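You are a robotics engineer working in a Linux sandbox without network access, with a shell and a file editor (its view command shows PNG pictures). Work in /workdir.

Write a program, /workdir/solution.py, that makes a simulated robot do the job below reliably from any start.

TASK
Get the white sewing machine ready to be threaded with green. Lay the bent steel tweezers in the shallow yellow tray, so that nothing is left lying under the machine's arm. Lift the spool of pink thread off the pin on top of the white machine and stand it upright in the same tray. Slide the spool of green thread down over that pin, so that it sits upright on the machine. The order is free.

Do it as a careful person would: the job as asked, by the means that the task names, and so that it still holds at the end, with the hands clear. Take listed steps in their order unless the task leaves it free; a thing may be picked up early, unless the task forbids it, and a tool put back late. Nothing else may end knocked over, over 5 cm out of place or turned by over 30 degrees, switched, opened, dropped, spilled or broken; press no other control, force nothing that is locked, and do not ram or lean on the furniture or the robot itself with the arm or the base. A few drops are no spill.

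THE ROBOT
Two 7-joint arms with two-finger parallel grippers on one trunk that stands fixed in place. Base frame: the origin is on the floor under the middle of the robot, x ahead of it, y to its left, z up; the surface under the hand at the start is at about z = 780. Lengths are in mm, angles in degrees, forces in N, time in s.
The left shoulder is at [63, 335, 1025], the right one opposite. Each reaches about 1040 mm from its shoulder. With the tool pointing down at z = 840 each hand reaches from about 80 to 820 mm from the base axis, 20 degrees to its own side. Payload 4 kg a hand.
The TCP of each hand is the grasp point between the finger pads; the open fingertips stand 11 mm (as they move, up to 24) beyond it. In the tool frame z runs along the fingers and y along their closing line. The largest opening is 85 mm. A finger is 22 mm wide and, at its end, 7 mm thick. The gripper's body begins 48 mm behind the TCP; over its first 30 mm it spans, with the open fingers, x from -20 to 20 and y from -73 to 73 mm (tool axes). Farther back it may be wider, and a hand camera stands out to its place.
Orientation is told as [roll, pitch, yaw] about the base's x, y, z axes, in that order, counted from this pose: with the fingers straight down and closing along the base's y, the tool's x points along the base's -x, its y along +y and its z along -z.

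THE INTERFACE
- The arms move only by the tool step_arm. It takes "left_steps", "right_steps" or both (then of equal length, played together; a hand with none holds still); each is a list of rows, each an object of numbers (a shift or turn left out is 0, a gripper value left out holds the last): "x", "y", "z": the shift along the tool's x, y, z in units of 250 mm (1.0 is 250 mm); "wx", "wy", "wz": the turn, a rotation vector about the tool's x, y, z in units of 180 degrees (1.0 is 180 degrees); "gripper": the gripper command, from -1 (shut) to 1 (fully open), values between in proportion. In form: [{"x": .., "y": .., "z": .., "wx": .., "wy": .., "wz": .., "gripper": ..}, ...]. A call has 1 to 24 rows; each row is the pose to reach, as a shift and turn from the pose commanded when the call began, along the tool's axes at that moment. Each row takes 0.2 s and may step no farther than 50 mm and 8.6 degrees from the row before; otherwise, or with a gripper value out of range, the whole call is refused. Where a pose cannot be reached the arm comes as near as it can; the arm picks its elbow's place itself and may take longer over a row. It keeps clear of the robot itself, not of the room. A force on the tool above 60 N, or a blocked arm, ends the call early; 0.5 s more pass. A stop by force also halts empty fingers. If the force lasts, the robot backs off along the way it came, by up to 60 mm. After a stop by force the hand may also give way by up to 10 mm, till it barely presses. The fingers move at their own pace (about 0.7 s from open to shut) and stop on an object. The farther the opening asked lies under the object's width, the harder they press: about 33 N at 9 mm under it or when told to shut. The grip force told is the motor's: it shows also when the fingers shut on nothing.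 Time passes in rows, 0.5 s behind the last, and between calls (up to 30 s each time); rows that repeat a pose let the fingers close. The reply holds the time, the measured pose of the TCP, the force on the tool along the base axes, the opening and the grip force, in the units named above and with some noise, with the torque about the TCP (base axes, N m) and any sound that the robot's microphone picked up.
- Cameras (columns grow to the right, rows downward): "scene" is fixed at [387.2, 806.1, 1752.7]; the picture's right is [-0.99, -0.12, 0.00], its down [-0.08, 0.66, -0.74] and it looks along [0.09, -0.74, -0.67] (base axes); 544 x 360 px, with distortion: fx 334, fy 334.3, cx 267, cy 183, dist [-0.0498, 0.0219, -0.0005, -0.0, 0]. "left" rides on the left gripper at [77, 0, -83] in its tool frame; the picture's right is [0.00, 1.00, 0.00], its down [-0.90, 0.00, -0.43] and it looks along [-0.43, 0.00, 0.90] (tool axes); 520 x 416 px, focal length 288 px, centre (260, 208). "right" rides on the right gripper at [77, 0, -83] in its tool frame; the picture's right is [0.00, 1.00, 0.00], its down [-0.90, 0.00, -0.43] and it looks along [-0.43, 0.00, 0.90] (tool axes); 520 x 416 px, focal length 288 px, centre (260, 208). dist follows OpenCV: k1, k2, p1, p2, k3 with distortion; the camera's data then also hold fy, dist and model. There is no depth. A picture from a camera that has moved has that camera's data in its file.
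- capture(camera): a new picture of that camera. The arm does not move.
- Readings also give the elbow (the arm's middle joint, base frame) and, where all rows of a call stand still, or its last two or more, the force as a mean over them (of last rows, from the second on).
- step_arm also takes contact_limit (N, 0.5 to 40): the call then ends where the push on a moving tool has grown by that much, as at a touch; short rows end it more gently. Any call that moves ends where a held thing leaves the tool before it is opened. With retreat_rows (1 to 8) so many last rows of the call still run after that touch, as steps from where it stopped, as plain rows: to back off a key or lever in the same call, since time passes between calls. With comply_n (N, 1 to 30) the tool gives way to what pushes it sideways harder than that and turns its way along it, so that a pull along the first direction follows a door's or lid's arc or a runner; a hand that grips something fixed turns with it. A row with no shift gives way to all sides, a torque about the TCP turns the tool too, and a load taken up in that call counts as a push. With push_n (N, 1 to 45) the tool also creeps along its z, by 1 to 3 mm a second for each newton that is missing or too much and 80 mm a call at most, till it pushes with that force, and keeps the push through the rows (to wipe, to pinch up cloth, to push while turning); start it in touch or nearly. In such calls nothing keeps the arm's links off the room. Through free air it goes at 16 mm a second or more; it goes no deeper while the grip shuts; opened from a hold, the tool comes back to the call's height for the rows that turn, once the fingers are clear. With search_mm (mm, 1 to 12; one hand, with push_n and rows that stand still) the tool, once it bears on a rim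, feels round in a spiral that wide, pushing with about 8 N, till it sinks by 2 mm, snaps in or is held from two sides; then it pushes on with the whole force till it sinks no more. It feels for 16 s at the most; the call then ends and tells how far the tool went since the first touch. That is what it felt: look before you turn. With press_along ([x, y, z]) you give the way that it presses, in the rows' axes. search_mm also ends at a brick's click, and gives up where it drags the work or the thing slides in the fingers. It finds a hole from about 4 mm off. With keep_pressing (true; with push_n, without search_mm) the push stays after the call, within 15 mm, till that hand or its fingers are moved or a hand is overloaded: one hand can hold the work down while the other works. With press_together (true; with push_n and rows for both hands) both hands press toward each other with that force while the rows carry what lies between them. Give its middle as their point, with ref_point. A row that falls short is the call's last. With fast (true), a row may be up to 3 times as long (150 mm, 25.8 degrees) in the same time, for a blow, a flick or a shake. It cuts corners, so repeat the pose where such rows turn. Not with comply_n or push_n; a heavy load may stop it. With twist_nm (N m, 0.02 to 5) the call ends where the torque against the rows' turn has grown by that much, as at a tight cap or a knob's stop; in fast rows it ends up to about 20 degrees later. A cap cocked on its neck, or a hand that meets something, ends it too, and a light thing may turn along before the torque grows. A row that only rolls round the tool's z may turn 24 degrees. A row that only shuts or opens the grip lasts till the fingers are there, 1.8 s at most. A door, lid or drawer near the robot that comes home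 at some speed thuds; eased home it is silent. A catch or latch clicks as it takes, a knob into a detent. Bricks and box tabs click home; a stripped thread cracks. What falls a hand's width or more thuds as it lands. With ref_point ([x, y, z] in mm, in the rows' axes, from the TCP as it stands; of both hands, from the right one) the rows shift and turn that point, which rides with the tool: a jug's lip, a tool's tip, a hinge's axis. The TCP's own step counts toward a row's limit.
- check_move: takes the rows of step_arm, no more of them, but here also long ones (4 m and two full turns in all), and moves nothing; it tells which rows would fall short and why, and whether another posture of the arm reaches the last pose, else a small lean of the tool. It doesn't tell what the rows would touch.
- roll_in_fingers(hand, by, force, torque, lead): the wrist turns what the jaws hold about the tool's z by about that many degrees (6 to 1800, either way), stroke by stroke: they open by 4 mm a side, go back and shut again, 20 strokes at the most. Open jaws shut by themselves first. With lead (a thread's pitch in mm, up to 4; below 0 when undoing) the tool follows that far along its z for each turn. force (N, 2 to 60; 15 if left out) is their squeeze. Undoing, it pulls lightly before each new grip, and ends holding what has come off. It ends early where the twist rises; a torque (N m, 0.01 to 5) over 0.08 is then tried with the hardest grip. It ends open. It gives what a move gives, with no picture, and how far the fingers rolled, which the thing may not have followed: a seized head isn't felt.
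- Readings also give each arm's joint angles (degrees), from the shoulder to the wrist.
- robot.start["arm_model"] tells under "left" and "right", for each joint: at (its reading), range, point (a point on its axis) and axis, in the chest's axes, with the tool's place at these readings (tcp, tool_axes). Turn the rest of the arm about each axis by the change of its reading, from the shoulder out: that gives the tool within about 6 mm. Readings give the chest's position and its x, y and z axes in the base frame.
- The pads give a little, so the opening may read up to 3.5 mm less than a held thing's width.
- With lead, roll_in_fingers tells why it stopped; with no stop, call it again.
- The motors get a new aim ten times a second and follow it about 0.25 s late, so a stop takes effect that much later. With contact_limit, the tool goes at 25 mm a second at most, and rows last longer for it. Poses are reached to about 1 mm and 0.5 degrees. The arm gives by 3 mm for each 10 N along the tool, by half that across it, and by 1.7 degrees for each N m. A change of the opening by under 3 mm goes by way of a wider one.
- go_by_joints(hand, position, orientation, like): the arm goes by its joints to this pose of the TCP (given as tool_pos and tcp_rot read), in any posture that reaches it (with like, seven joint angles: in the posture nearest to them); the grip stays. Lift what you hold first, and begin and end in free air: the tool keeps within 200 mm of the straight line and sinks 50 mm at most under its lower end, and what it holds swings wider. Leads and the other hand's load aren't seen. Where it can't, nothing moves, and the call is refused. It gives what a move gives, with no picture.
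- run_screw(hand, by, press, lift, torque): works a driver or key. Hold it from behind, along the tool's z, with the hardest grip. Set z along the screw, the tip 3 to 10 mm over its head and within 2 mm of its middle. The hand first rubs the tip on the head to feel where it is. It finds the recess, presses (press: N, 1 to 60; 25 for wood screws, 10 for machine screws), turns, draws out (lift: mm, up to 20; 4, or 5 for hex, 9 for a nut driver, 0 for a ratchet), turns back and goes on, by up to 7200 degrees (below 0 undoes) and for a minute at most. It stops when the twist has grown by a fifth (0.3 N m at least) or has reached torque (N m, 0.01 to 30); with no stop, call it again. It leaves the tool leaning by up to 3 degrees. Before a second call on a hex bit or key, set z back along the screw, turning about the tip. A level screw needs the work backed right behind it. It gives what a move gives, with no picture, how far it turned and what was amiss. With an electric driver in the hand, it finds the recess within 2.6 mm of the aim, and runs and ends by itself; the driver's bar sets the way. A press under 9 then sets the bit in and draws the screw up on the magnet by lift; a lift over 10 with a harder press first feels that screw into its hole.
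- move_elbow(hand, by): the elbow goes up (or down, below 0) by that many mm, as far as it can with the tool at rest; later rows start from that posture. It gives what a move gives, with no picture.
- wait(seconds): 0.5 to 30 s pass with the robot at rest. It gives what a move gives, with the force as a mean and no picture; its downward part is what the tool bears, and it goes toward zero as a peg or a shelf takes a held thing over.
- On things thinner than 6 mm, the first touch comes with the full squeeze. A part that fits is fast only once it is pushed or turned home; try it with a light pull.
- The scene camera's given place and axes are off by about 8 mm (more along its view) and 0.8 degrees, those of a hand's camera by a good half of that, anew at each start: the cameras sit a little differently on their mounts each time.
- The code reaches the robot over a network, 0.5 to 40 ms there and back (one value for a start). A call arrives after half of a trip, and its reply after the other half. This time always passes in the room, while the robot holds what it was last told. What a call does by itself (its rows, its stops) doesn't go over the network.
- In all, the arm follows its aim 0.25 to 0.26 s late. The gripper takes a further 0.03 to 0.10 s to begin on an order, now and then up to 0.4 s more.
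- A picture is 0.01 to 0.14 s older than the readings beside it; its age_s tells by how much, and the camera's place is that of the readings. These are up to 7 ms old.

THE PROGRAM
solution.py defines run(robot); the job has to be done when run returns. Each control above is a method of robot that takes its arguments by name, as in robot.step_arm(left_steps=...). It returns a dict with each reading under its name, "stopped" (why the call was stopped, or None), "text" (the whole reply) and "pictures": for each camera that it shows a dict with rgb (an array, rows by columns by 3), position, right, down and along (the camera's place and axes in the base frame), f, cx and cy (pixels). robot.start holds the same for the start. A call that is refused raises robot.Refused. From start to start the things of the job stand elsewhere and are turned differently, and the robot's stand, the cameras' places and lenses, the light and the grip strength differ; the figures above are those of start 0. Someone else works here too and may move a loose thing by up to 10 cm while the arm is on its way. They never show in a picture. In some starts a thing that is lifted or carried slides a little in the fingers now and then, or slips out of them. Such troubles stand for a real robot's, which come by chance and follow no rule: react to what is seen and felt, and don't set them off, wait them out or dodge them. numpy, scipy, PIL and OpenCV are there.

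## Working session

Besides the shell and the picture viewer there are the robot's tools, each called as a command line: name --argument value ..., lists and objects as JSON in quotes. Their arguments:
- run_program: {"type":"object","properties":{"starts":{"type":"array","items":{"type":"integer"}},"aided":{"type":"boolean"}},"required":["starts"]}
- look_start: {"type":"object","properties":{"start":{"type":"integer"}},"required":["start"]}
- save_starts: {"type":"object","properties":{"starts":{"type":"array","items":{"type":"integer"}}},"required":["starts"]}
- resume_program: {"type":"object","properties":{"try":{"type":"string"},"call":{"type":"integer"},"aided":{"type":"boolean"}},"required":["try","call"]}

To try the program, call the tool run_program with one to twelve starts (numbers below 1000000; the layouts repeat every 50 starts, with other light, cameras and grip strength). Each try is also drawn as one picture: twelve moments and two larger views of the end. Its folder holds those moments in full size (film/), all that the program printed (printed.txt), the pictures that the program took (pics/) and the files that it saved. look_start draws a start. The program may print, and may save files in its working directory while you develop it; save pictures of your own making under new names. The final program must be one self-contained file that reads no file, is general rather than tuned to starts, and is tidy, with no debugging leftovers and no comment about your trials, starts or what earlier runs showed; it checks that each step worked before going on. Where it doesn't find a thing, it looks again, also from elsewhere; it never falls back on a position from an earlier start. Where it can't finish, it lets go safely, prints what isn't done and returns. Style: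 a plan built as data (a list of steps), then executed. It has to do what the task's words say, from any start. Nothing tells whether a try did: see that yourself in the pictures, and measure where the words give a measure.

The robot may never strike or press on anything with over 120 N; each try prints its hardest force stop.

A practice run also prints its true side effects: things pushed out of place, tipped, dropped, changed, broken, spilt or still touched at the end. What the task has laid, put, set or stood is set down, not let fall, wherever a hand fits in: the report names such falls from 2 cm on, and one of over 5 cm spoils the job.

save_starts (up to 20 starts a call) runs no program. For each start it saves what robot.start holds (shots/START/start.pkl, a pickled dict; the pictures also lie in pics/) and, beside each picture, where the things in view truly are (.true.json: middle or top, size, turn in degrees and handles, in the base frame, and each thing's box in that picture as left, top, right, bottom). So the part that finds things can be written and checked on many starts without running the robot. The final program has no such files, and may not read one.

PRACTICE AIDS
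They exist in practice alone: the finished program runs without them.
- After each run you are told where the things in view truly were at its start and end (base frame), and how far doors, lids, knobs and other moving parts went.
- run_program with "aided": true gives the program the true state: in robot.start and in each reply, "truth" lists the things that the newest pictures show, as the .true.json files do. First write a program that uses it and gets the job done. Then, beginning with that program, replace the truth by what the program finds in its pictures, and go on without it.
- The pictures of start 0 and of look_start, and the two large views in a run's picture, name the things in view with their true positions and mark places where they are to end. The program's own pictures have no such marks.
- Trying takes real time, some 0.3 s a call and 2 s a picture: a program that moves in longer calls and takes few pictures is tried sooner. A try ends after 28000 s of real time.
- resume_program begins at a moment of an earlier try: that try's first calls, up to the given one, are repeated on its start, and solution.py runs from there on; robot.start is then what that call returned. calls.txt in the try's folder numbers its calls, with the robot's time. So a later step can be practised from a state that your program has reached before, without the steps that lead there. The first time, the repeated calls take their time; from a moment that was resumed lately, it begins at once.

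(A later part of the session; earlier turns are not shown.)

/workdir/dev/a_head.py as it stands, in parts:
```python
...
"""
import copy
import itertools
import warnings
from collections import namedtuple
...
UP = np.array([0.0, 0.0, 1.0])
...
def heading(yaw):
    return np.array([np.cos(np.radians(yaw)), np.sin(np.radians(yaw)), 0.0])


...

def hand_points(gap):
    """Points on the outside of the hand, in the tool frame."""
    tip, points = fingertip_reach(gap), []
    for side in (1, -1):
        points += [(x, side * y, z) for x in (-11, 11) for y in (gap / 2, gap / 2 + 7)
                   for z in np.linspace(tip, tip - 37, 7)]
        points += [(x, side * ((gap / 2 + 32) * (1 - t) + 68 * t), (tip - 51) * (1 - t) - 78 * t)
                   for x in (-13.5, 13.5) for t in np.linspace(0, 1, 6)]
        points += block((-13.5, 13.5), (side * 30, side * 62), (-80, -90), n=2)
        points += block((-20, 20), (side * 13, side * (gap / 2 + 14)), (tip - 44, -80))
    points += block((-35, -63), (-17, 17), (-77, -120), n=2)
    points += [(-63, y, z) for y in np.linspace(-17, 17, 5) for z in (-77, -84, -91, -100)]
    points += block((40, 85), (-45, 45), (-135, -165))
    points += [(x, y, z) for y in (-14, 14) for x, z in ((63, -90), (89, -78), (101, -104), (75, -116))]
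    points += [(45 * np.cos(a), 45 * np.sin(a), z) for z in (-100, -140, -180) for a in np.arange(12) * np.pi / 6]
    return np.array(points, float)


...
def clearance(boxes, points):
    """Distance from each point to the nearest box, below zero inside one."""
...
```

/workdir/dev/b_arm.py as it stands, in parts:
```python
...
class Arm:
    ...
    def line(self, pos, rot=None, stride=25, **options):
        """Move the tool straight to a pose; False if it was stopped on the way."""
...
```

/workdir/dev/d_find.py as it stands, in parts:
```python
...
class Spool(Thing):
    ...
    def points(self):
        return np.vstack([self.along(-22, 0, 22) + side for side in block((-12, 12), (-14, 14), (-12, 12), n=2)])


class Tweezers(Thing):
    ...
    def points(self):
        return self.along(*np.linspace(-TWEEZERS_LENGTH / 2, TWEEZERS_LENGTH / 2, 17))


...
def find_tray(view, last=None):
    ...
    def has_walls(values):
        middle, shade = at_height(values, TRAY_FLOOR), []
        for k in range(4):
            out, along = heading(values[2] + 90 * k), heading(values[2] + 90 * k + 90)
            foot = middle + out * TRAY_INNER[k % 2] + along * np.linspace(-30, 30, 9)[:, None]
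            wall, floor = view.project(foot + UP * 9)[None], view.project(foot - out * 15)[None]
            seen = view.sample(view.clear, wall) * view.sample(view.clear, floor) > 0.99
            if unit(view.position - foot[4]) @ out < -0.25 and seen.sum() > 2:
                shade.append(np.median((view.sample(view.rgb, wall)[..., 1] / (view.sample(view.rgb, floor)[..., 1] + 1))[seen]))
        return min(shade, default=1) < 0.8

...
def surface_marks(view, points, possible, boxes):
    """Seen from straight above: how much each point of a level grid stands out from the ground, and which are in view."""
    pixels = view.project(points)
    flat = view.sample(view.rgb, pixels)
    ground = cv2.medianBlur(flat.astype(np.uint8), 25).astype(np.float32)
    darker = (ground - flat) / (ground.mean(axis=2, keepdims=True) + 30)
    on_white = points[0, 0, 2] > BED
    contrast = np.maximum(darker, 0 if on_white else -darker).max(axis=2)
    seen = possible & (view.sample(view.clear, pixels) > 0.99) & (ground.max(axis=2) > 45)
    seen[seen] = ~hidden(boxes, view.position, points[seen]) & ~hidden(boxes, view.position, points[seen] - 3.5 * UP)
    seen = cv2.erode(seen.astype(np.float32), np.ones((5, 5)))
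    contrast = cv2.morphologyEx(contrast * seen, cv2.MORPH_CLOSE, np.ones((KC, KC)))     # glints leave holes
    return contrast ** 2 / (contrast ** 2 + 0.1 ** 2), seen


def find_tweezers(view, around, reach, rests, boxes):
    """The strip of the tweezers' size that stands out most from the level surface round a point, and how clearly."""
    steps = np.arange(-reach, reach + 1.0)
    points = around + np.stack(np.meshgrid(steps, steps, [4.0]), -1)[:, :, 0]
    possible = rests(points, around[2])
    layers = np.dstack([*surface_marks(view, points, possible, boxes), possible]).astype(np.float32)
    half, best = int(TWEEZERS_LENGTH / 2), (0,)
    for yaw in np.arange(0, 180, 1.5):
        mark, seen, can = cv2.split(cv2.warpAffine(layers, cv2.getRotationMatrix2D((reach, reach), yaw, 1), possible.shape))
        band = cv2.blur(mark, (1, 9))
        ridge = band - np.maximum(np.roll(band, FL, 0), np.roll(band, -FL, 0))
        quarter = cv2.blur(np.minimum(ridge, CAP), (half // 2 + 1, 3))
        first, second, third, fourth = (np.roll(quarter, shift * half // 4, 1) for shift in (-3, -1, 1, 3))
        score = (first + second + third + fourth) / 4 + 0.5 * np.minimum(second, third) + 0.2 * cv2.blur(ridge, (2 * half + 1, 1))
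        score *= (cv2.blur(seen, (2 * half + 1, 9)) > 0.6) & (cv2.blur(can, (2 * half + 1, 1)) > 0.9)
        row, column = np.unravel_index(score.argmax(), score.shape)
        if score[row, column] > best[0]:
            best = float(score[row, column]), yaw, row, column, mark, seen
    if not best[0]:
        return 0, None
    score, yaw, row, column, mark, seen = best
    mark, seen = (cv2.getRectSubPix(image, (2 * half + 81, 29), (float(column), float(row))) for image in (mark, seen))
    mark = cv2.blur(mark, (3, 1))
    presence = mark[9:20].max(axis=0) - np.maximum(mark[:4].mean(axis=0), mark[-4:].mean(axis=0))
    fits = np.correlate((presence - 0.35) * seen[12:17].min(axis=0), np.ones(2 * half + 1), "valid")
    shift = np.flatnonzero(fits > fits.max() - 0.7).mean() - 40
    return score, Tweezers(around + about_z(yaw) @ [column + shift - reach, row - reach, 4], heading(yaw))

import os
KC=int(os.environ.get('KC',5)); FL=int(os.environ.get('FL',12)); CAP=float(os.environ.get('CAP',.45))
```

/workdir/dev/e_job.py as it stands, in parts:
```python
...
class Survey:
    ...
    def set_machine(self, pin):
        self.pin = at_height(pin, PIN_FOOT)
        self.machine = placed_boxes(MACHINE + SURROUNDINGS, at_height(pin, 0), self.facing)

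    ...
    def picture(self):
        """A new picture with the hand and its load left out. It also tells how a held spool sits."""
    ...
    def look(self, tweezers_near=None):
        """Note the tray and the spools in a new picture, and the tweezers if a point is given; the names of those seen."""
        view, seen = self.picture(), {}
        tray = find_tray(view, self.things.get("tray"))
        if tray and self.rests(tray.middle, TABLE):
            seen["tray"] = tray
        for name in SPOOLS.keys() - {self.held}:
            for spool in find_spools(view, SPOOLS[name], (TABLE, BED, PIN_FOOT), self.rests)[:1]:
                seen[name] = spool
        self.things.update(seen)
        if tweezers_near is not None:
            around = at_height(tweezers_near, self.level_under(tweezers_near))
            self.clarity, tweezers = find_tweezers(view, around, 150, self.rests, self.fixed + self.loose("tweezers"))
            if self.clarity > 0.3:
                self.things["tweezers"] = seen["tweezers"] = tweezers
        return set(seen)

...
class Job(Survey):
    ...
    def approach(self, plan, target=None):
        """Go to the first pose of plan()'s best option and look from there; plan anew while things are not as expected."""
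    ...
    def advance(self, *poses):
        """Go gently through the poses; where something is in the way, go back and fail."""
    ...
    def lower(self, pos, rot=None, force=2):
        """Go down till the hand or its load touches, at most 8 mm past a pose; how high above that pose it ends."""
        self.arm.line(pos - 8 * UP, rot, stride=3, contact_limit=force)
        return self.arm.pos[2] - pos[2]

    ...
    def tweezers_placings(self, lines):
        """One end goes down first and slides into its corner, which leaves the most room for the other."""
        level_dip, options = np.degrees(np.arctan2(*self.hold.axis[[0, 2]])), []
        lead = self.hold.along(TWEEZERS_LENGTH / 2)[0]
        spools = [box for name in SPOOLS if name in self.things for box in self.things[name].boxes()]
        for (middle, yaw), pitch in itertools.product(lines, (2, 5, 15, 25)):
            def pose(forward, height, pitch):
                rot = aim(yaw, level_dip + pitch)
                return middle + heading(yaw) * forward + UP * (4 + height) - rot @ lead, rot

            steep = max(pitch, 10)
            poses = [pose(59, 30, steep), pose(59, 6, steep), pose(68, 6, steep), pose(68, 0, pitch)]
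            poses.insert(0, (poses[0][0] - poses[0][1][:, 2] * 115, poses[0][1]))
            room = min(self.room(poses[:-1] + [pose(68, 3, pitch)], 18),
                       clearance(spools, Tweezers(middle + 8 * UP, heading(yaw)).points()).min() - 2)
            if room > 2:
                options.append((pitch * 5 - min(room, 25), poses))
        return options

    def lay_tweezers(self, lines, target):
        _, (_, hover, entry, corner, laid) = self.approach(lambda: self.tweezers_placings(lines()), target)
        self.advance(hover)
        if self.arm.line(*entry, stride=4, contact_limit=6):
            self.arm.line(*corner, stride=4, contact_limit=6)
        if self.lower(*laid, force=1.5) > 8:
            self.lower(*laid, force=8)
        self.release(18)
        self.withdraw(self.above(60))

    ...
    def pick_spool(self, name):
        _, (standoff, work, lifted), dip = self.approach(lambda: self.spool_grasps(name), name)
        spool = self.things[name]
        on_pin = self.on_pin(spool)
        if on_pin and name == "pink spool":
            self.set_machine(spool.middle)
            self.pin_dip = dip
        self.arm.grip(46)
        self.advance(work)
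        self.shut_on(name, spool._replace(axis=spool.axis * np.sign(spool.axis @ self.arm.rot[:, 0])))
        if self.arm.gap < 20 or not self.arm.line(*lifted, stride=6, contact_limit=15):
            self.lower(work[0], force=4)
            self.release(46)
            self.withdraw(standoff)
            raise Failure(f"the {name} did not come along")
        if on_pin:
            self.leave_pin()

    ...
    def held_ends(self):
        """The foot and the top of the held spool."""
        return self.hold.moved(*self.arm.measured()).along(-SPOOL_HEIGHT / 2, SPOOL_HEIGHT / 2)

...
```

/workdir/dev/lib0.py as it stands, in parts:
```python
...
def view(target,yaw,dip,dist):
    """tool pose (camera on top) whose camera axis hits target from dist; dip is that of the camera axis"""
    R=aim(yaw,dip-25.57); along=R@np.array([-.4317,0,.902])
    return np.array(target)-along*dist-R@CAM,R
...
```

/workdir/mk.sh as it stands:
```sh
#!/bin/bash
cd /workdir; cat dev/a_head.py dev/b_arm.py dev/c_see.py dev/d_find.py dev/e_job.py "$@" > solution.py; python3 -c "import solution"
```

```bash
cd /workdir && python3 - <<'E'
import re
def sub(f,a,b,n=1):
    s=open(f).read(); assert s.count(a)>=1,(f,a); open(f,'w').write(s.replace(a,b))
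f='dev/d_find.py'
s=open(f).read()
s=s[:s.index('\nimport os')]
s=s.replace('(KC, KC)','(7, 7)').replace('np.roll(band, FL, 0), np.roll(band, -FL, 0)','np.roll(band, 13, 0), np.roll(band, -13, 0)').replace('np.minimum(ridge, CAP)','np.minimum(ridge, 0.6)')
s=s.replace('min(shade, default=1) < 0.8','min(shade, default=0) < 0.8')
open(f,'w').write(s)
f='dev/a_head.py'
sub(f,'import copy\nimport itertools','import copy\nimport functools\nimport itertools')
sub(f,'def hand_points(gap):','@functools.lru_cache\ndef hand_points(gap):')
E
tail -5 dev/d_find.py; cat tv2.py; cat tm.py; cat vd.py
```

```text
    mark = cv2.blur(mark, (3, 1))
    presence = mark[9:20].max(axis=0) - np.maximum(mark[:4].mean(axis=0), mark[-4:].mean(axis=0))
    fits = np.correlate((presence - 0.35) * seen[12:17].min(axis=0), np.ones(2 * half + 1), "valid")
    shift = np.flatnonzero(fits > fits.max() - 0.7).mean() - 40
    return score, Tweezers(around + about_z(yaw) @ [column + shift - reach, row - reach, 4], heading(yaw))
from vd import *
import sys
last=None
E=(list(old_entries()) if 'old' in sys.argv else [])+[e for p in sys.argv[1:] for e in entries(p) if e.get('near') is not None]
for e in E:
    s,v=replay(e); around=at_height(e['near'],s.level_under(e['near']))
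    if 'tray' in s.things: s.look()
    sc,f=find_tweezers(v,around,150 if around[2]<BED else 130,s.rests,s.fixed+s.loose('tweezers'))
    o='%s%s %.2f'%(e['tag'],'B' if around[2]==BED else '',sc); tw=[o for o in e['truth'] if o['name']=='bent tweezers']
    if tw and f and sc>.15 and e['tag']!='twout':
        tw=tw[0]; d=about_z(tw['yaw']).T@(f.middle-tw['centre']); o+=' [%d %d] %d'%(*np.round(d[:2]),wrapped(f.yaw-tw['yaw'],180))
    if e['run']!=last: print('\n' if e['run'][:3] not in('019','012') else '',e['run'],end=' ')
    last=e['run']; print(o,end=' | ')
print()
"""planner test on the kinematics-only mock; things are taken from the truth"""
import sys,time,os,numpy as np
os.environ['OMP_NUM_THREADS']='1'
from mock import Mock
src=''.join(open('dev/'+f).read() for f in('a_head.py','b_arm.py','c_see.py','d_find.py','e_job.py')); exec(src)
np.set_printoptions(precision=1,suppress=True,linewidth=200)
V=os.environ.get('V')
def picture(s): return None
def look(s,near=None): return {'tray','pink spool','green spool','tweezers'}
def find_machine(s):
    T=s.robot.start['truth']; pin=np.array([o['top'] for o in T if 'pin' in o['name']][0]); s.arm.travel([(0,[(s.OVERVIEW,aim(0,22))])]); s.set_machine(pin)
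    assert s.face(s.from_pin(-95,85,1050),12,43,270)
    g=[o['centre'] for o in T if o['name']=='thread spool' and o['centre'][2]<900][0]
    s.things={'pink spool':Spool(pin+UP*21.5,UP),'green spool':Spool(np.array(g),UP),'tray':Tray(s.from_pin(-332,385,782),heading(90)),'tweezers':Tweezers(s.from_pin(-34,130,863),heading(62))}
    MOD(s)
def MOD(s): pass
def lower(s,pos,rot=None,force=2): s.arm.line(pos,rot); return 0
_shut=Job.shut_on
def shut_on(s,name,t): _shut(s,name,t); s.robot.gap['right']=1.5 if name=='tweezers' else 27.; s.arm.rest()
_app=Job.approach
def approach(s,plan,target=None):
    t=time.time(); r=_app(s,plan,target); R=r[1][-1][1]
    print(' %s y%d d%d c%d'%((target or '-')[:4],yaw_of(np.cross(UP,R[:,1])),np.degrees(np.arctan2(-R[2,2],R[2,0])),r[0])+(' %.0fs'%(time.time()-t) if V else ''),end=';'); return r
_rel=Job.release
def release(s,gap):
    n=s.held; _rel(s,gap); t=s.things[n]
    s.things[n]=t._replace(middle=at_height(t.middle,786),axis=heading(t.yaw)) if n=='tweezers' else t._replace(axis=UP)
Job.release=release
Survey.picture=picture; Survey.look=look; Survey.find_machine=find_machine; Job.lower=lower; Job.shut_on=shut_on; Job.approach=approach
if __name__=='__main__':
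  for n in map(int,sys.argv[1:]):
    m=Mock(n,Kinematics); t=time.time(); print(n,end=''); run(m); print('   sim',round(m.t),'cpu',round(time.time()-t,1),m.bad[:2])
"""dev helpers for vision"""
import pickle,glob,numpy as np,cv2
from PIL import Image
from lg import loadlog
exec(''.join(open('dev/'+f).read() for f in('a_head.py','b_arm.py','c_see.py','d_find.py','e_job.py')))
cv2.setNumThreads(1)
np.set_printoptions(precision=2,suppress=True,linewidth=170)
RUNS=['019_start%d'%n for n in(3,0,4,8,9,13)]
def draw(view,outs,box=None,s=2,mask=False):
    im=view.rgb.astype(np.uint8)
    if mask: im=(im*(.55+.45*view.clear[...,None])+(1-view.clear[...,None])*[0,0,90]).astype(np.uint8)
    x,y,w,h=box or (0,0,520,416)
    im=cv2.copyMakeBorder(im,300,300,300,300,0)[y+300:y+h+300,x+300:x+w+300]
    im=cv2.resize(im,None,fx=s,fy=s,interpolation=cv2.INTER_CUBIC)
    for o in outs:
        for p in (o[0] if isinstance(o,tuple) else o): cv2.circle(im,(int((p[0]-x+.5)*s),int((p[1]-y+.5)*s)),1,(0,255,255),-1)
    return im
def grid(ims,cols,f='pics/z.png'):
    h=max(i.shape[0] for i in ims); w=max(i.shape[1] for i in ims)
    ims=[cv2.copyMakeBorder(i,0,h-i.shape[0],0,w-i.shape[1],0) for i in ims]
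    while len(ims)%cols: ims.append(ims[0]*0)
    Image.fromarray(np.vstack([np.hstack(ims[r:r+cols]) for r in range(0,len(ims),cols)])).save(f)
KIND={'tray':Tray,'tweezers':Tweezers,'pink spool':Spool,'green spool':Spool}
def replay(e):
    """a Survey in the state of a log entry, whose picture() is that entry's"""
    s=Survey.__new__(Survey); s.fixtures=placed_boxes(FIXTURES); s.facing=e['facing']; s.held=e['held']; s.hold=None
    if e['pin'] is not None: s.set_machine(e['pin'])
    s.things={k:KIND[k](*t) for k,t in e['things'].items()}
    v=View(e['pic'],e['gap'],e['mount']); v.hide_hand(); s.picture=lambda:v
    return s,v
def old_entries():
    for c in pickle.load(open('twcases.pkl','rb')):
        if c['tag'] in('pretw','twout'): yield dict(run=c['run'],tag=c['tag'],pic=c['pic'],gap=c['gap'],mount=c['mount'],pin=c['pin'],facing=0,held=None,things={},near=c['around'],truth=[c['tw']] if c['tw'] else [])
def entries(pattern):
    for f in sorted(glob.glob('runs/%s/log.pkl'%pattern)):
        for e in pickle.load(open(f,'rb')): e['run']=f.split('/')[1]; yield e
```

```bash
cd /workdir && cat runs/021_start3/trace.txt | cut -c1-170; ls runs/021_start3
```

```text
   4.1 travel -> cost 0 [ 300.  620. 1250.] yaw -9 dip 59 cpu 0.1
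  14.8 travel -> cost 0 [ 385. -150. 1300.] yaw 0 dip 22 cpu 0.1
   pic 0 call 4 gap 85.4 
  23.4 travel -> cost 0 [ 514. -148. 1130.] yaw 11 dip 24 cpu 0.7
   pic 1 call 7 gap 85.4 
  31.8 travel -> cost 0 [ 314. -334. 1009.] yaw 74 dip 33 cpu 0.7
   pic 2 call 11 gap 85.4 
   saw gr err[-0.  4.  0.] 0/0 | tr err[-1.  8.  0.] 0  cpu 1.1
  42.2 travel -> cost 4 [419.  55. 877.] yaw 89 dip 33 cpu 1.6
   pic 3 call 15 gap 85.4 
   saw tr err[-0.  1.  0.] 0  cpu 1.1
  43.2 locate tray -> [419.5 180.7 782. ] [0. 1. 0.] cpu 4.9
  53.3 travel -> cost 0 [581. -54. 923.] yaw 0 dip 26 cpu 0.7
   pic 4 call 18 gap 85.4 
   saw tw err[ 5. 13. -2.] -6 clarity 0.36 cpu 1.7
  54.3 locate tweezers -> [723.2 -62.6 863. ] [0.6 0.8 0. ] cpu 2.5
  59.5 travel -> cost 16 [607. -66. 929.] yaw 0 dip 25 cpu 1.3
   pic 5 call 21 gap 85.4 
   saw tw err[-0.  0. -2.] -2 clarity 0.34 cpu 1.9
  60.5 approach tweezers -> [708. -69. 883.] yaw 0 dip 25 cpu 5.9
   stop stopped in row 7 (right hand): the force on the tool changed by as much as was asked; the  [709.7 -69.4 879. ] [ 0.7 -0.1  0.9] gap 54.8
  71.8 lower [708. -69. 877.] -> 1.5 cpu 0.0
   shut tweezers gap 1.7 [-15.3   0.2  12.2] [42. -0. 91.]
  81.9 travel -> cost 2 [365.  97. 913.] yaw 56 dip 34 cpu 1.4
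   pic 6 call 32 gap 1.7 hold [-15.3   0.2  12.2] tw err[-1. -0. -2.] -1
   saw tr err[-1.  1.  0.] 0  cpu 1.1
  82.9 approach tray -> [419. 181. 807.] yaw 56 dip 26 cpu 2.8
   stop stopped in row 7 (right hand): the force on the tool changed by as much as was asked; the  [420.8 182.8 809.2] [-0.9  0.  -0.4] gap 1.7
  94.3 lower [419. 181. 807.] [[ 0.  1.  0.]
 [ 0. -1.  1.]
 [ 1.  0. -0.]] -> 1.8 cpu 0.0
  95.2 release 18 ->  cpu 0.0
 103.1 travel -> cost 0 [409. 135. 945.] yaw 74 dip 69 cpu 0.8
   pic 7 call 42 gap 85.2 
   saw tw err[ 1.  5. -1.] 1 clarity 0.67 cpu 3.1
 105.5 locate tweezers -> [427.5 191.2 786. ] [0.5 0.9 0. ] cpu 4.0
 114.7 travel -> cost 0 [ 626. -204. 1156.] yaw 0 dip 26 cpu 0.8
   pic 8 call 45 gap 85.2 
   saw pi err[ 3.  1. -1.] 0/0  cpu 0.5
 115.8 locate pink spool -> [ 755.2 -204.3 1092.5] [0. 0. 1.] cpu 1.5
 119.5 travel -> cost -12 [ 682. -191. 1168.] yaw -10 dip 29 cpu 1.4
   pic 9 call 48 gap 85.2 
   saw pi err[ 2.  1. -1.] 0/0  cpu 0.7
 120.6 approach pink spool -> [ 749. -203. 1163.] yaw -10 dip 29 cpu 2.5
   shut pink spool gap 27.3 [-6.3  0.1 12.1] [ 87.  -0. -50.]
   pic 10 call 54 gap 27.3 hold [-6.7  0.  10.2] pi err[ 0. -0.  0.] 1/0
 150.2 travel -> cost -25 [408. 113. 903.] yaw 90 dip 30 cpu 2.8
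   pic 11 call 60 gap 27.3 hold [-6.8  0.1 10.2] pi err[ 1.  0. -0.] 0/1
   saw tr err[-1.  1.  0.] 0  cpu 1.9
 151.2 approach tray -> [407. 214. 815.] yaw 90 dip 34 cpu 16.0
   stop stopped in row 14 (right hand): the force on the tool changed by as much as was asked; the [407.2 214.  816.4] [-0.1  0.3  1.1] gap 27.3
 167.2 lower [407. 214. 815.] -> 1.6 cpu 0.0
 168.1 release 38 ->  cpu 0.0
 172.4 travel -> cost 4 [407.  85. 900.] yaw 89 dip 33 cpu 1.1
   pic 12 call 68 gap 85.5 
   saw pi err[-1.  4. -3.] 0/0 | tr err[-1.  0.  0.] 0  cpu 1.5
 174.6 locate pink spool -> [406.1 220.  801.5] [0. 0. 1.] cpu 2.9
 179.9 travel -> cost 4 [ 457. -208.  896.] yaw 89 dip 33 cpu 1.1
   pic 13 call 71 gap 85.5 
   saw gr err[-0.  2.  0.] 0/0 | pi err[-3. 17. -2.] 0/0 | tr err[-2.  5.  0.] 0  cpu 2.0
 181.0 locate green spool -> [456.6 -77.3 801.4] [0. 0. 1.] cpu 3.4
 186.4 travel -> cost -30 [ 457. -152.  877.] yaw 89 dip 29 cpu 1.6
   pic 14 call 74 gap 85.5 
   saw gr err[-0.  1.  0.] 0/0 | pi err[-3. 16. -3.] 0/0 | tr err[-2.  4.  0.] 0  cpu 2.0
 187.5 approach green spool -> [457. -83. 872.] yaw 89 dip 29 cpu 5.0
   shut green spool gap 27.2 [-8.8 -0.2  8.4] [ 87.   0. -50.]
 209.6 travel -> cost -10 [ 695. -226. 1160.] yaw 19 dip 30 cpu 2.5
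   pic 15 call 82 gap 27.2 hold [-8.9 -0.   7.6] gr err[-0.  0.  0.] 0/0
   saw   cpu 1.0
 210.7 approach -> [ 752. -205. 1104.] yaw 19 dip 30 cpu 3.9
   stop stopped in row 6 (right hand): the force on the tool changed by as much as was asked; the  [ 752.2 -204.5 1151.1] [0.  0.8 0.8] gap 27.2
 218.3 lower [ 752. -205. 1104.] -> 47.1 cpu 0.0
   pic 16 call 88 gap 27.2 hold [-8.8  0.   7.6] gr err[ 0. -0.  1.] 0/1
 219.3 seated -> False cpu 0.7
   stop stopped in row 2 (right hand): it sank and bears again, or is held from two sides; the com [ 750.4 -205.2 1104.8] [-0.7 -0.8  1.1] gap 27.2
   pic 17 call 91 gap 27.2 hold [-8.9  0.1  7.7] gr err[1. 0. 0.] 0/1
 229.3 seated -> True cpu 0.6
 231.0 release 46 ->  cpu 0.0
 235.5 travel -> cost 4 [ 627. -238. 1157.] yaw 14 dip 26 cpu 0.8
   pic 18 call 97 gap 85.1 
   saw gr err[ 3.  2. -1.] 0/0  cpu 0.7
 237.7 locate green spool -> [ 754.9 -203.3 1092.4] [0. 0. 1.] cpu 1.8
 243.8 travel -> cost 0 [414. 141. 941.] yaw 74 dip 69 cpu 0.8
   pic 19 call 100 gap 85.1 
   saw tw err[ 2.  7. -1.] 1 clarity 0.66 cpu 3.5
 244.8 locate tweezers -> [428.2 192.4 786. ] [0.5 0.9 0. ] cpu 4.5
 253.1 travel -> cost 4 [404.  98. 896.] yaw 89 dip 33 cpu 0.8
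   pic 20 call 104 gap 85.1 
   saw pi err[-1.  3. -3.] 0/0 | tr err[-1.  0.  0.] 0  cpu 1.0
 254.1 locate pink spool -> [406.3 219.5 801.5] [0. 0. 1.] cpu 2.1
 260.5 travel -> cost 4 [ 630. -237. 1156.] yaw 14 dip 26 cpu 1.3
   pic 21 call 108 gap 85.1 
   saw gr err[ 3.  2. -1.] 0/0  cpu 0.6
 261.5 locate green spool -> [ 755.3 -203.3 1092.4] [0. 0. 1.] cpu 2.1
 266.3 travel -> cost 0 [ 385. -150. 1300.] yaw 0 dip 22 cpu 0.2
calls.txt
film
film.png
log.pkl
pics
printed.txt
solution.py
trace.txt
```

```bash
cd /workdir && python3 - <<'E'
def sub(f,a,b):
    s=open(f).read(); assert s.count(a)==1,(f,a,s.count(a)); open(f,'w').write(s.replace(a,b))
f='dev/e_job.py'
sub(f,'''        self.things.update(seen)
        if tweezers_near''','''        for name, thing in seen.items():
            in_place = name in self.things and np.linalg.norm(thing.middle - self.things[name].middle) < 25
            if not in_place or np.linalg.norm(thing.middle - view.position) < 330:      # a far sight is rougher
                self.things[name] = thing
        if tweezers_near''')
sub(f,'self.clarity > 0.3:','self.clarity > 0.45:')
sub(f,'''pose(68, 6, steep), pose(68, 0, pitch)]
            poses.insert(0, (poses[0][0] - poses[0][1][:, 2] * 115, poses[0][1]))
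            room = min(self.room(poses[:-1] + [pose(68, 3, pitch)], 18),
                       clearance(spools, Tweezers(middle + 8 * UP, heading(yaw)).points()).min() - 2)''','''pose(67, 6, steep), pose(67, 4, pitch)]
            poses.insert(0, (poses[0][0] - poses[0][1][:, 2] * 115, poses[0][1]))
            room = min(self.room(poses, 18), clearance(spools, Tweezers(middle + 8 * UP, heading(yaw)).points()).min() - 2)''')
sub(f,'''        _, (_, hover, entry, corner, laid) = self.approach(lambda: self.tweezers_placings(lines()), target)
        self.advance(hover)
        if self.arm.line(*entry, stride=4, contact_limit=6):
            self.arm.line(*corner, stride=4, contact_limit=6)
        if self.lower(*laid, force=1.5) > 8:
            self.lower(*laid, force=8)
''','''        _, (_, hover, *way) = self.approach(lambda: self.tweezers_placings(lines()), target)
        self.advance(hover)
        all(self.arm.line(*pose, stride=4, contact_limit=5) for pose in way)
        laid = way[-1][0] - 4 * UP, way[-1][1]
        if self.lower(*laid, force=1.5) > 8:
            self.lower(*laid, force=8)
''')
sub(f,'''        if self.arm.gap < 20 or not self.arm.line(*lifted, stride=6, contact_limit=15):''','''        if on_pin and self.arm.gap > 20:
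            self.picture()
            if np.linalg.norm((self.held_ends()[1] - self.pin)[:2]) < 5:     # in the fingers it shows best
                self.set_machine(self.held_ends()[1])
        if self.arm.gap < 20 or not self.arm.line(*lifted, stride=6, contact_limit=15):''')
E
./mk.sh dev/x_log.py; python3 tv2.py old '021*'; V=1 python3 tm.py 3 13 26
```

```text
 019_start3 pretwB 0.90 [0 0] 0 | twoutB 0.21 |  019_start0 pretwB 0.92 [-3 1] 0 | twoutB 0.25 |  019_start4 pretwB 0.89 [-2 0] 1 | twoutB 0.27 |  019_start8 pretwB 0.84 [-1 0] 0 | twoutB 0.28 |  019_start9 pretwB 0.90 [-2 1] 0 | twoutB 0.32 |  019_start13 pretwB 0.90 [-2 4] 0 | twoutB 0.30 |  012_start3 pretwB 0.90 [0 0] 0 | twoutB 0.22 | 
 021_start3 4B 0.84 [0 0] 0 | 5B 0.86 [0 0] 0 | 7 0.89 [2 2] 1 | 19 0.81 [10 2] 1 | 
3 twee y0 d25 c10 4s; tray y57 d26 c3 2s; pink y-10 d29 c-11 3s; tray y75 d33 c-19 11s; gree y80 d29 c-30 3s; - y20 d29 c-8 4s;The job is done.
   sim 122 cpu 39.4 []
13 twee y0 d25 c10 4s; tray y57 d26 c3 2s; pink y10 d23 c16 2s; tray y29 d26 c-18 7s; gree y59 d23 c-30 2s; - y10 d22 c-4 3s;The job is done.
   sim 129 cpu 31.9 []
26 twee y0 d25 c34 4s; tray y-57 d26 c3 3s; pink y10 d29 c-8 2s; tray y90 d33 c-18 9s; gree y130 d29 c-30 2s; - y40 d29 c-8 7s;The job is done.
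   sim 149 cpu 44.4 []
```

run_program --starts '[4,8,9,13]' --aided true

```text
start 4: the program ran to its end; ended at 273 s after 114 calls; force stops 0; side effects: none; picture: runs/022_start4/film.png
truly, at the start (base frame, mm): bent tweezers middle [718.0, 25.0, 865.0], turned 62.0 degrees; empty parts tray top [420.0, 280.0, 782.0], turned -90.0 degrees; thread spool middle [752.0, -105.0, 1093.0], turned 96.0 degrees; thread spool middle [416.0, 146.0, 801.0], turned -130.0 degrees; front machine spool pin top [752.0, -105.0, 1071.0], turned -90.0 degrees; front machine stitch dial middle [646.0, -108.0, 1010.0], turned to 0.0 degrees (shut 0.0, open 180.0); sewing pedal middle [571.0, -330.0, 810.0], turned to -0.0 degrees (shut 0.0, open 10.0); front machine handwheel middle [716.0, -177.0, 1000.0], turned to -0.0 degrees (shut 0.0, open 360.0); foot control middle [580.0, -330.0, 791.0], turned -90.0 degrees; front machine stitch length dial middle [646.0, -108.0, 944.0], turned to 40.0 degrees (shut 0.0, open 120.0); front machine bobbin winder middle [706.0, -78.0, 1076.0], slid to 0.0 (shut 0.0, open 10.0); iron heat dial middle [555.0, -650.0, 865.0], turned to 0.0 degrees (shut 0.0, open 270.0)
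truly, at the end (base frame, mm): bent tweezers middle [426.0, 286.0, 787.0], turned 57.0 degrees; empty parts tray top [421.0, 283.0, 782.0], turned -90.0 degrees; thread spool middle [752.0, -105.0, 1093.0], turned 169.0 degrees; front machine spool pin top [752.0, -105.0, 1071.0], turned -90.0 degrees; front machine stitch dial middle [646.0, -108.0, 1010.0], turned to 0.0 degrees (shut 0.0, open 180.0); front machine bobbin winder middle [706.0, -78.0, 1076.0], slid to 0.0 (shut 0.0, open 10.0); front machine tension dial middle [708.0, 38.0, 1073.0], turned to 80.0 degrees (shut 0.0, open 200.0); front machine stitch length dial middle [646.0, -108.0, 944.0], turned to 40.0 degrees (shut 0.0, open 120.0); front machine handwheel middle [716.0, -177.0, 1000.0], turned to -0.0 degrees (shut 0.0, open 360.0)
truly, parts that move: front machine stitch dial turns from 0 (shut) to 180 (open) degrees: 0 at the start, 0 to 0 on the way, 0 at the end; sewing pedal turns from 0 (shut) to 10 (open) degrees: -0 at the start, -0 to -0 on the way, -0 at the end; front machine handwheel turns from 0 (shut) to 360 (open) degrees: -0 at the start, -0 to -0 on the way, -0 at the end; front machine stitch length dial turns from 0 (shut) to 120 (open) degrees: 40 at the start, 40 to 40 on the way, 40 at the end; front machine bobbin winder slides from 0 (shut) to 10 (open) mm: 0 at the start, 0 to 0 on the way, 0 at the end; iron heat dial turns from 0 (shut) to 270 (open) degrees: 0 at the start, 0 to 0 on the way, 0 at the end; front machine tension dial turns from 0 (shut) to 200 (open) degrees: 80 at the start, 80 to 80 on the way, 80 at the end; front machine take-up lever slides from 0 (shut) to 46 (open) mm: 0 at the start, 0 to 0 on the way, 0 at the end
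The job is done.

start 8: the program ran to its end; ended at 441 s after 187 calls; force stops 0; side effects: spool green tipped; tweezers was dropped, not set down; picture: runs/022_start8/film.png
truly, at the start (base frame, mm): bent tweezers middle [718.0, -76.0, 865.0], turned 62.0 degrees; empty parts tray top [420.0, 180.0, 782.0], turned -90.0 degrees; thread spool middle [752.0, -205.0, 1093.0], turned 96.0 degrees; thread spool middle [380.0, -213.0, 801.0], turned -147.0 degrees; front machine spool pin top [752.0, -205.0, 1071.0], turned -90.0 degrees; front machine stitch dial middle [646.0, -208.0, 1010.0], turned to 0.0 degrees (shut 0.0, open 180.0); front machine bobbin winder middle [706.0, -178.0, 1076.0], slid to 0.0 (shut 0.0, open 10.0); front machine tension dial middle [708.0, -62.0, 1073.0], turned to 80.0 degrees (shut 0.0, open 200.0); front machine stitch length dial middle [646.0, -208.0, 944.0], turned to 40.0 degrees (shut 0.0, open 120.0)
truly, at the end (base frame, mm): bent tweezers middle [418.0, 179.0, 795.0], turned 99.0 degrees; empty parts tray top [420.0, 180.0, 782.0], turned -90.0 degrees; thread spool middle [392.0, 146.0, 804.0], turned 121.0 degrees; thread spool middle [753.0, -204.0, 1093.0], turned 7.0 degrees; front machine spool pin top [752.0, -205.0, 1071.0], turned -90.0 degrees; front machine bobbin winder middle [706.0, -178.0, 1076.0], slid to 0.0 (shut 0.0, open 10.0); front machine stitch dial middle [646.0, -208.0, 1010.0], turned to 0.0 degrees (shut 0.0, open 180.0); front machine tension dial middle [708.0, -62.0, 1073.0], turned to 80.0 degrees (shut 0.0, open 200.0); front machine stitch length dial middle [646.0, -208.0, 944.0], turned to 40.0 degrees (shut 0.0, open 120.0)
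truly, parts that move: front machine stitch dial turns from 0 (shut) to 180 (open) degrees: 0 at the start, 0 to 0 on the way, 0 at the end; front machine bobbin winder slides from 0 (shut) to 10 (open) mm: 0 at the start, 0 to 0 on the way, 0 at the end; front machine tension dial turns from 0 (shut) to 200 (open) degrees: 80 at the start, 80 to 80 on the way, 80 at the end; front machine stitch length dial turns from 0 (shut) to 120 (open) degrees: 40 at the start, 40 to 40 on the way, 40 at the end; front machine handwheel turns from 0 (shut) to 360 (open) degrees: -0 at the start, -0 to -0 on the way, -0 at the end; front machine reverse lever slides from 0 (shut) to 13 (open) mm: -0 at the start, -0 to -0 on the way, -0 at the end; tweezers leg turns from 0 (shut) to 3 (open) degrees: -0 at the start, -0 to 3.1 on the way, -0 at the end; front machine bobbin cover slides from 0 (shut) to 32 (open) mm: 0 at the start, 0 to 0 on the way, 0 at the end
Trying to lay the tweezers in the tray: the fingers lost the tweezers.
Trying to lay the tweezers in the tray: the fingers lost the tweezers.
Trying to lay the tweezers in the tray: the fingers lost the tweezers.
Trying to slide the green spool over the pin: the fingers lost the green spool.
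Trying to slide the green spool over the pin: the fingers lost the green spool.
The job is done.

start 9: the program ran to its end; ended at 438 s after 191 calls; force stops 0; side effects: none; picture: runs/022_start9/film.png
truly, at the start (base frame, mm): bent tweezers middle [668.0, -26.0, 865.0], turned 62.0 degrees; empty parts tray top [370.0, 230.0, 782.0], turned -90.0 degrees; thread spool middle [702.0, -155.0, 1093.0], turned 96.0 degrees; thread spool middle [203.0, 87.0, 801.0], turned -93.0 degrees; front machine spool pin top [702.0, -155.0, 1071.0], turned -90.0 degrees; front machine bobbin winder middle [656.0, -128.0, 1076.0], slid to 0.0 (shut 0.0, open 10.0); front machine stitch dial middle [596.0, -158.0, 1010.0], turned to 0.0 degrees (shut 0.0, open 180.0); front machine tension dial middle [658.0, -12.0, 1073.0], turned to 80.0 degrees (shut 0.0, open 200.0); front machine stitch length dial middle [596.0, -158.0, 944.0], turned to 40.0 degrees (shut 0.0, open 120.0); front machine handwheel middle [666.0, -228.0, 1000.0], turned to -0.0 degrees (shut 0.0, open 360.0); front machine reverse lever middle [595.0, -158.0, 890.0], slid to -0.0 (shut 0.0, open 13.0)
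truly, at the end (base frame, mm): bent tweezers middle [358.0, 221.0, 787.0], turned -121.0 degrees; empty parts tray top [366.0, 226.0, 782.0], turned -90.0 degrees; thread spool middle [702.0, -155.0, 1093.0], turned 175.0 degrees; front machine spool pin top [702.0, -155.0, 1071.0], turned -90.0 degrees; front machine bobbin winder middle [656.0, -128.0, 1076.0], slid to 0.0 (shut 0.0, open 10.0); front machine stitch dial middle [596.0, -158.0, 1010.0], turned to 0.0 degrees (shut 0.0, open 180.0); front machine tension dial middle [658.0, -12.0, 1073.0], turned to 80.0 degrees (shut 0.0, open 200.0); front machine stitch length dial middle [596.0, -158.0, 944.0], turned to 40.0 degrees (shut 0.0, open 120.0); front machine handwheel middle [666.0, -228.0, 1000.0], turned to -0.0 degrees (shut 0.0, open 360.0)
truly, parts that move: front machine bobbin winder slides from 0 (shut) to 10 (open) mm: 0 at the start, 0 to 0 on the way, 0 at the end; front machine stitch dial turns from 0 (shut) to 180 (open) degrees: 0 at the start, 0 to 0 on the way, 0 at the end; front machine tension dial turns from 0 (shut) to 200 (open) degrees: 80 at the start, 80 to 80 on the way, 80 at the end; front machine stitch length dial turns from 0 (shut) to 120 (open) degrees: 40 at the start, 40 to 40 on the way, 40 at the end; front machine handwheel turns from 0 (shut) to 360 (open) degrees: -0 at the start, -0 to -0 on the way, -0 at the end; front machine reverse lever slides from 0 (shut) to 13 (open) mm: -0 at the start, -0 to -0 on the way, -0 at the end; tweezers leg turns from 0 (shut) to 3 (open) degrees: -0 at the start, -0 to 3.1 on the way, -0 at the end; front machine presser foot slides from 0 (shut) to 9 (open) mm: -0 at the start, -0 to -0 on the way, -0 at the end
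The job is done.

start 13: the program ran to its end; ended at 939 s after 399 calls; force stops 0; side effects: none; picture: runs/022_start13/film.png
truly, at the start (base frame, mm): bent tweezers middle [968.0, -25.0, 865.0], turned 62.0 degrees; empty parts tray top [670.0, 230.0, 782.0], turned -90.0 degrees; thread spool middle [1002.0, -155.0, 1093.0], turned 96.0 degrees; thread spool middle [655.0, -27.0, 801.0], turned -92.0 degrees; front machine spool pin top [1002.0, -155.0, 1071.0], turned -90.0 degrees
truly, at the end (base frame, mm): bent tweezers middle [623.0, -155.0, 780.0], turned -2.0 degrees; empty parts tray top [670.0, 230.0, 782.0], turned -90.0 degrees; thread spool middle [652.0, 190.0, 804.0], turned 117.0 degrees; thread spool middle [1002.0, -154.0, 1093.0], turned 85.0 degrees; front machine spool pin top [1002.0, -155.0, 1071.0], turned -90.0 degrees
truly, parts that move: front machine stitch dial turns from 0 (shut) to 180 (open) degrees: 0 at the start, 0 to 0 on the way, 0 at the end; front machine bobbin winder slides from 0 (shut) to 10 (open) mm: 0 at the start, 0 to 0 on the way, 0 at the end; front machine tension dial turns from 0 (shut) to 200 (open) degrees: 80 at the start, 80 to 80 on the way, 80 at the end; front machine stitch length dial turns from 0 (shut) to 120 (open) degrees: 40 at the start, 40 to 40 on the way, 40 at the end; front machine handwheel turns from 0 (shut) to 360 (open) degrees: -0 at the start, -0 to -0 on the way, 0 at the end; front machine reverse lever slides from 0 (shut) to 13 (open) mm: -0 at the start, -0 to -0 on the way, -0 at the end; front machine needle bar slides from 0 (shut) to 32 (open) mm: 0 at the start, 0 to 0 on the way, 0 at the end; tweezers leg turns from 0 (shut)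 to 3 (open) degrees: -0 at the start, -0 to 3.1 on the way, -0 at the end
Trying to lay the tweezers in the tray: the fingers lost the tweezers.
Trying to lay the tweezers in the tray: the fingers lost the tweezers.
Trying to lay the tweezers in the tray: things keep moving.
Trying to lay the tweezers in the tray: things keep moving.
Trying to lay the tweezers in the tray: things keep moving.
Trying to slide the green spool over the pin: the fingers lost the green spool.
Trying to slide the green spool over the pin: there is no clear way to the place.
Trying to lay the tweezers in the tray: things keep moving.
Trying to lay the tweezers in the tray: things keep moving.
Trying to lay the tweezers in the tray: things keep moving.
Trying to lay the tweezers in the tray: the fingers lost the tweezers.
Trying to lay the tweezers in the tray: there is no clear way to the tray.
Trying to lay the tweezers in the tray: there is no clear way to the tray.
Trying to lay the tweezers in the tray: there is no clear way to the tray.
Trying to lay the tweezers in the tray: the fingers lost the tweezers.
Trying to lay the tweezers in the tray: there is no clear way to the tray.
Trying to lay the tweezers in the tray: there is no clear way to the tray.
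Not done: lay the tweezers in the tray.
```

```bash
cd /workdir && cat runs/022_start8/trace.txt | grep -v '^ \[' | sed 's/cpu [0-9.]*//; s/stopped in row//; s/(right hand): the force on the tool changed by as much as was asked; the//' | cut -c1-150
```

```text
   4.3 travel -> cost 0 [ 300.  620. 1250.] yaw -9 dip 59 
  15.1 travel -> cost 0 [ 385. -150. 1300.] yaw 0 dip 22 
   pic 0 call 4 gap 85.1 
  21.5 travel -> cost 0 [ 508. -151. 1130.] yaw 11 dip 24 
   pic 1 call 7 gap 85.1 
  30.1 travel -> cost 0 [ 313. -337. 1009.] yaw 75 dip 33 
   pic 2 call 11 gap 85.1 
   saw gr err[0. 1. 0.] 0/0 | tr err[0. 0. 0.] 0  
  40.7 travel -> cost 4 [421.  47. 877.] yaw 90 dip 33 
   pic 3 call 15 gap 85.1 
   saw tr err[ 0. -0.  0.] 0  
  41.7 locate tray -> [420.3 179.9 782. ] [-0.  1.  0.] 
  53.5 travel -> cost 0 [578. -55. 923.] yaw 0 dip 26 
   pic 4 call 19 gap 85.1 
   saw tw err[-2.  1. -2.] 0 clarity 0.70 
  54.5 locate tweezers -> [716.  -75.5 863. ] [0.5 0.9 0. ] 
  60.4 travel -> cost 8 [607. -69. 929.] yaw 0 dip 25 
   pic 5 call 22 gap 85.1 
   saw tw err[-1. -0. -2.] 0 clarity 0.85 
  61.4 approach tweezers -> [707. -69. 883.] yaw 0 dip 25 
   stop  6   [707.4 -70.1 879.8] [0.7 0.7 1.2] gap 55.1
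  72.3 lower [707. -69. 877.] -> 2.4 
   shut tweezers gap 1.5 [-15.1   0.5  13.9] [42.  0. 91.]
  83.5 travel -> cost 3 [365.  95. 913.] yaw 57 dip 34 
   pic 6 call 33 gap 1.5 hold [-15.1   0.5  13.9] tw err[-2. -3.  2.] -1
   saw tr err[-1. -0.  0.] 0  
  84.5 approach tray -> [417. 178. 812.] yaw 56 dip 26 
   stop  3 (right hand): the held thing left the tool; the commanded pose is now the [388.8 133.4 880.7] [-0.3 -0.8 -0.9] gap 0.2
  95.8 travel -> cost 0 [355.  46. 939.] yaw 75 dip 69 
   pic 7 call 39 gap 85.0 
   saw tr err[-1. -1.  0.] 0 | tw err[ 1. -1. -7.] -1 clarity 0.88 
  98.3 locate tweezers -> [423.   82.3 784. ] [0.7 0.7 0. ] 
 105.7 travel -> cost -22 [414.  74. 919.] yaw 42 dip 90 
   pic 8 call 42 gap 85.0 
   saw tr err[1. 1. 0.] 0 | tw err[ 1.  0. -7.] 0 clarity 0.77 
 106.7 approach tweezers -> [414.  75. 810.] yaw 43 dip 90 
   stop  7   [413.7  74.9 803.8] [-0.5 -0.6  1.2] gap 26.2
 118.4 lower [414.  75. 804.] -> -0.2 
   shut tweezers gap 9.0 [11.6  0.6 21.2] [100.  -0.   0.]
   STOP joints stopped (right hand): the held thing left the tool; the commanded pose is now the measured one
 129.0 travel -> cost -5 [416. 188. 963.] yaw 123 dip 99 
 129.0 approach tray FAIL the fingers lost the tweezers
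 133.7 travel -> cost 0 [399. 144. 941.] yaw 75 dip 69 
   pic 9 call 55 gap 85.0 
   saw tr err[0. 0. 0.] 0 | tw err[-0.  3.  6.] 0 clarity 0.73 
 136.2 locate tweezers -> [443.9  91.5 786. ] [0.8 0.6 0. ] 
 143.5 travel -> cost -12 [423.  77. 919.] yaw 34 dip 90 
   pic 10 call 58 gap 85.0 
   saw tr err[1. 1. 0.] 0 | tw err[-0.  0.  4.] 1 clarity 0.73 
 144.5 approach tweezers -> [424.  74. 810.] yaw 36 dip 90 
   stop  7   [423.4  74.3 803.8] [-0.6  0.4  1. ] gap 25.9
 156.3 lower [424.  74. 804.] -> -0.2 
   shut tweezers gap 8.9 [25.5 -0.9 22. ] [100.   0.  -0.]
   STOP joints stopped (right hand): the held thing left the tool; the commanded pose is now the measured one
 167.4 travel -> cost 1 [424. 177. 966.] yaw 122 dip 100 
 167.4 approach tray FAIL the fingers lost the tweezers
 171.8 travel -> cost 0 [398. 144. 941.] yaw 75 dip 69 
   pic 11 call 71 gap 84.9 
   saw tr err[-0. -0.  0.] 0 | tw err[-0.  1. -9.] 0 clarity 0.91 
 174.3 locate tweezers -> [417.9 179.6 786. ] [-0.2  1.   0. ] 
 183.0 travel -> cost 0 [ 624. -205. 1156.] yaw 0 dip 26 
   pic 12 call 74 gap 84.9 
   saw pi err[ 1.  0. -1.] 0/0  
 184.0 locate pink spool -> [ 753.2 -204.7 1092.4] [0. 0. 1.] 
 188.3 travel -> cost -12 [ 680. -192. 1168.] yaw -9 dip 29 
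   pic 13 call 77 gap 84.9 
   saw pi err[ 1.  0. -1.] 0/0  
 189.3 approach pink spool -> [ 748. -204. 1163.] yaw -9 dip 29 
   shut pink spool gap 26.8 [-6.9  0.1  8.7] [ 86.  -0. -50.]
   pic 14 call 82 gap 26.8 hold [-7.3 -0.   8.3] pi err[ 0. -0. -1.] 0/0
   pic 15 call 85 gap 26.8 hold [-7.1 -0.   7.9] pi err[ 0.  0. -0.] 0/0
 216.0 travel -> cost -21 [338. 208. 902.] yaw 0 dip 30 
   pic 16 call 92 gap 26.8 hold [-11.9   0.2   9.6] pi err[ 4. -0. -0.] 15/6
   saw tr err[-1.  1.  0.] 0  
 226.9 travel -> cost -14 [324. 129. 932.] yaw 14 dip 46 
   pic 17 call 95 gap 26.8 hold [-10.4   0.1   8.1] pi err[3. 1. 1.] 0/9
   saw tr err[-0.  0.  0.] 0  
 227.9 approach tray -> [401. 149. 817.] yaw 15 dip 46 
   stop  13  [401.6 148.9 819.8] [0.3 0.  1. ] gap 26.8
 240.2 lower [401. 149. 817.] -> 3.3 
 241.1 release 38 ->  
 250.4 travel -> cost 4 [400.  15. 902.] yaw 90 dip 33 
   pic 18 call 104 gap 85.3 
   saw pi err[-1.  2. -3.] 0/0 | tr err[-0. -0.  0.] 0  
 252.5 locate pink spool -> [391.3 148.3 801.4] [0. 0. 1.] 
 258.4 travel -> cost 0 [ 346. -341.  896.] yaw 75 dip 33 
   pic 19 call 107 gap 85.3 
   saw gr err[0. 0. 0.] 0/0 | tr err[-0. -0.  0.] 0  
 259.4 locate green spool -> [ 380.2 -212.6  801.4] [0. 0. 1.] 
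 263.3 travel -> cost -30 [ 381. -287.  877.] yaw 90 dip 29 
   pic 20 call 110 gap 85.3 
   saw gr err[0. 1. 0.] 0/0 | pi err[-1.  2. -3.] 0/0 | tr err[-0. -0.  0.] 0  
 264.3 approach green spool -> [ 380. -218.  872.] yaw 90 dip 29 
   shut green spool gap 27.3 [-7.9  0.7 10.6] [ 87.   0. -50.]
   STOP joints stopped (right hand): the held thing left the tool; the commanded pose is now the measured one
 285.2 travel -> cost -10 [ 702. -246. 1161.] yaw 40 dip 29 
 285.2 approach FAIL the fingers lost the green spool
 291.7 travel -> cost 0 [ 576. -245. 1139.] yaw 0 dip 26 
   pic 21 call 121 gap 85.4 
   saw   
 300.9 travel -> cost 0 [ 311. -337. 1009.] yaw 75 dip 33 
   pic 22 call 124 gap 85.4 
   saw gr err[-0.  2. -0.] 90/90 | pi err[-1.  2. -3.] 0/0 | tr err[-0. -0.  0.] 0  
 305.8 travel -> cost 0 [ 351. -322.  889.] yaw 75 dip 33 
   pic 23 call 127 gap 85.4 
   saw gr err[ 1.  1. -0.] 90/90 | tr err[-0. -0.  0.] 0  
 306.8 locate green spool -> [ 385.5 -194.   793.7] [-0.6  0.8  0. ] 
 315.5 travel -> cost -30 [ 420. -236.  921.] yaw -51 dip 119 
   pic 24 call 131 gap 85.4 
   saw gr err[-0.  1. -0.] 90/90 | tr err[-0. -0.  0.] 0  
 316.6 approach green spool -> [ 388. -197.  869.] yaw -48 dip 119 
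   shut green spool gap 27.8 [ 4.5 -0.3 14. ] [ 87.  -0. -50.]
   STOP joints stopped (right hand): the held thing left the tool; the commanded pose is now the measured one
 341.3 travel -> cost -2 [ 696. -253. 1152.] yaw 40 dip 30 
 341.3 approach FAIL the fingers lost the green spool
 344.4 travel -> cost 4 [ 581. -278. 1139.] yaw 15 dip 26 
   pic 25 call 142 gap 84.9 
   saw   
 352.2 travel -> cost 0 [ 311. -337. 1009.] yaw 75 dip 33 
   pic 26 call 145 gap 84.9 
   saw gr err[ 0.  1. -0.] 90/90 | pi err[-1.  2. -3.] 0/0 | tr err[-0. -0.  0.] 0  
 358.1 travel -> cost 4 [ 381. -228.  889.] yaw 90 dip 33 
   pic 27 call 148 gap 84.9 
   saw gr err[ 0.  1. -0.] 90/90 | pi err[-1.  2. -3.] 0/0 | tr err[-0. -0.  0.] 0  
 359.1 locate green spool -> [380.5 -95.5 793.8] [-0.5  0.8  0. ] 
 367.3 travel -> cost -30 [351. -50. 921.] yaw 122 dip 119 
   pic 28 call 152 gap 84.9 
   saw gr err[ 2. -2. -0.] 90/90  
 368.3 approach green spool -> [379. -94. 869.] yaw 124 dip 119 
   shut green spool gap 26.9 [ 4.1  1.3 14.4] [ 86.  -0. -50.]
 387.2 travel -> cost -2 [ 682. -229. 1152.] yaw 20 dip 30 
   pic 29 call 160 gap 26.9 hold [ 4.1  1.3 14.4] gr err[ 0. -1. -2.] 0/180
   saw   
 388.2 approach -> [ 738. -208. 1096.] yaw 20 dip 30 
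   stop  7   [ 737.9 -208.7 1140.8] [-0.5 -0.3  0.9] gap 26.9
 395.5 lower [ 738. -208. 1096.] -> 44.5 
   pic 30 call 166 gap 26.9 hold [-20.   -0.2  34.1] gr err[  5.   2. -33.] 20/180
 396.5 seated -> False 
   stop  2 (right hand): it sank and bears again, or is held from two sides; the com [ 739.1 -209.1 1094.2] [ 0.6 -0.6  0.8] gap 26.9
   pic 31 call 169 gap 26.9 hold [ 5.4  0.  12.4] gr err[-1. -0. -0.] 2/180
 407.1 seated -> True 
 408.8 release 46 ->  
 412.8 travel -> cost 4 [ 627. -239. 1157.] yaw 15 dip 26 
   pic 32 call 175 gap 85.3 
   saw gr err[ 0.  0. -1.] 0/180  
 414.9 locate green spool -> [ 753.4 -203.9 1092.5] [0. 0. 1.] 
 420.5 travel -> cost 0 [405. 129. 941.] yaw 75 dip 69 
   pic 33 call 178 gap 85.3 
   saw tw err[-0.  1. -9.] 0 clarity 0.87 
 421.5 locate tweezers -> [417.9 179.6 786. ] [-0.2  1.   0. ] 
 429.0 travel -> cost 4 [392.  15. 896.] yaw 90 dip 33 
   pic 34 call 182 gap 85.3 
   saw pi err[-0.  2. -3.] 0/0 | tr err[-0. -0.  0.] 0  
 430.0 locate pink spool -> [391.8 148.5 801.4] [0. 0. 1.] 
 436.3 travel -> cost 4 [ 628. -238. 1156.] yaw 15 dip 26 
   pic 35 call 186 gap 85.3 
   saw gr err[ 0.  0. -1.] 0/180  
 437.3 locate green spool -> [ 753.  -203.6 1092.5] [0. 0. 1.] 
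 441.5 travel -> cost 0 [ 385. -150. 1300.] yaw 0 dip 22 
```

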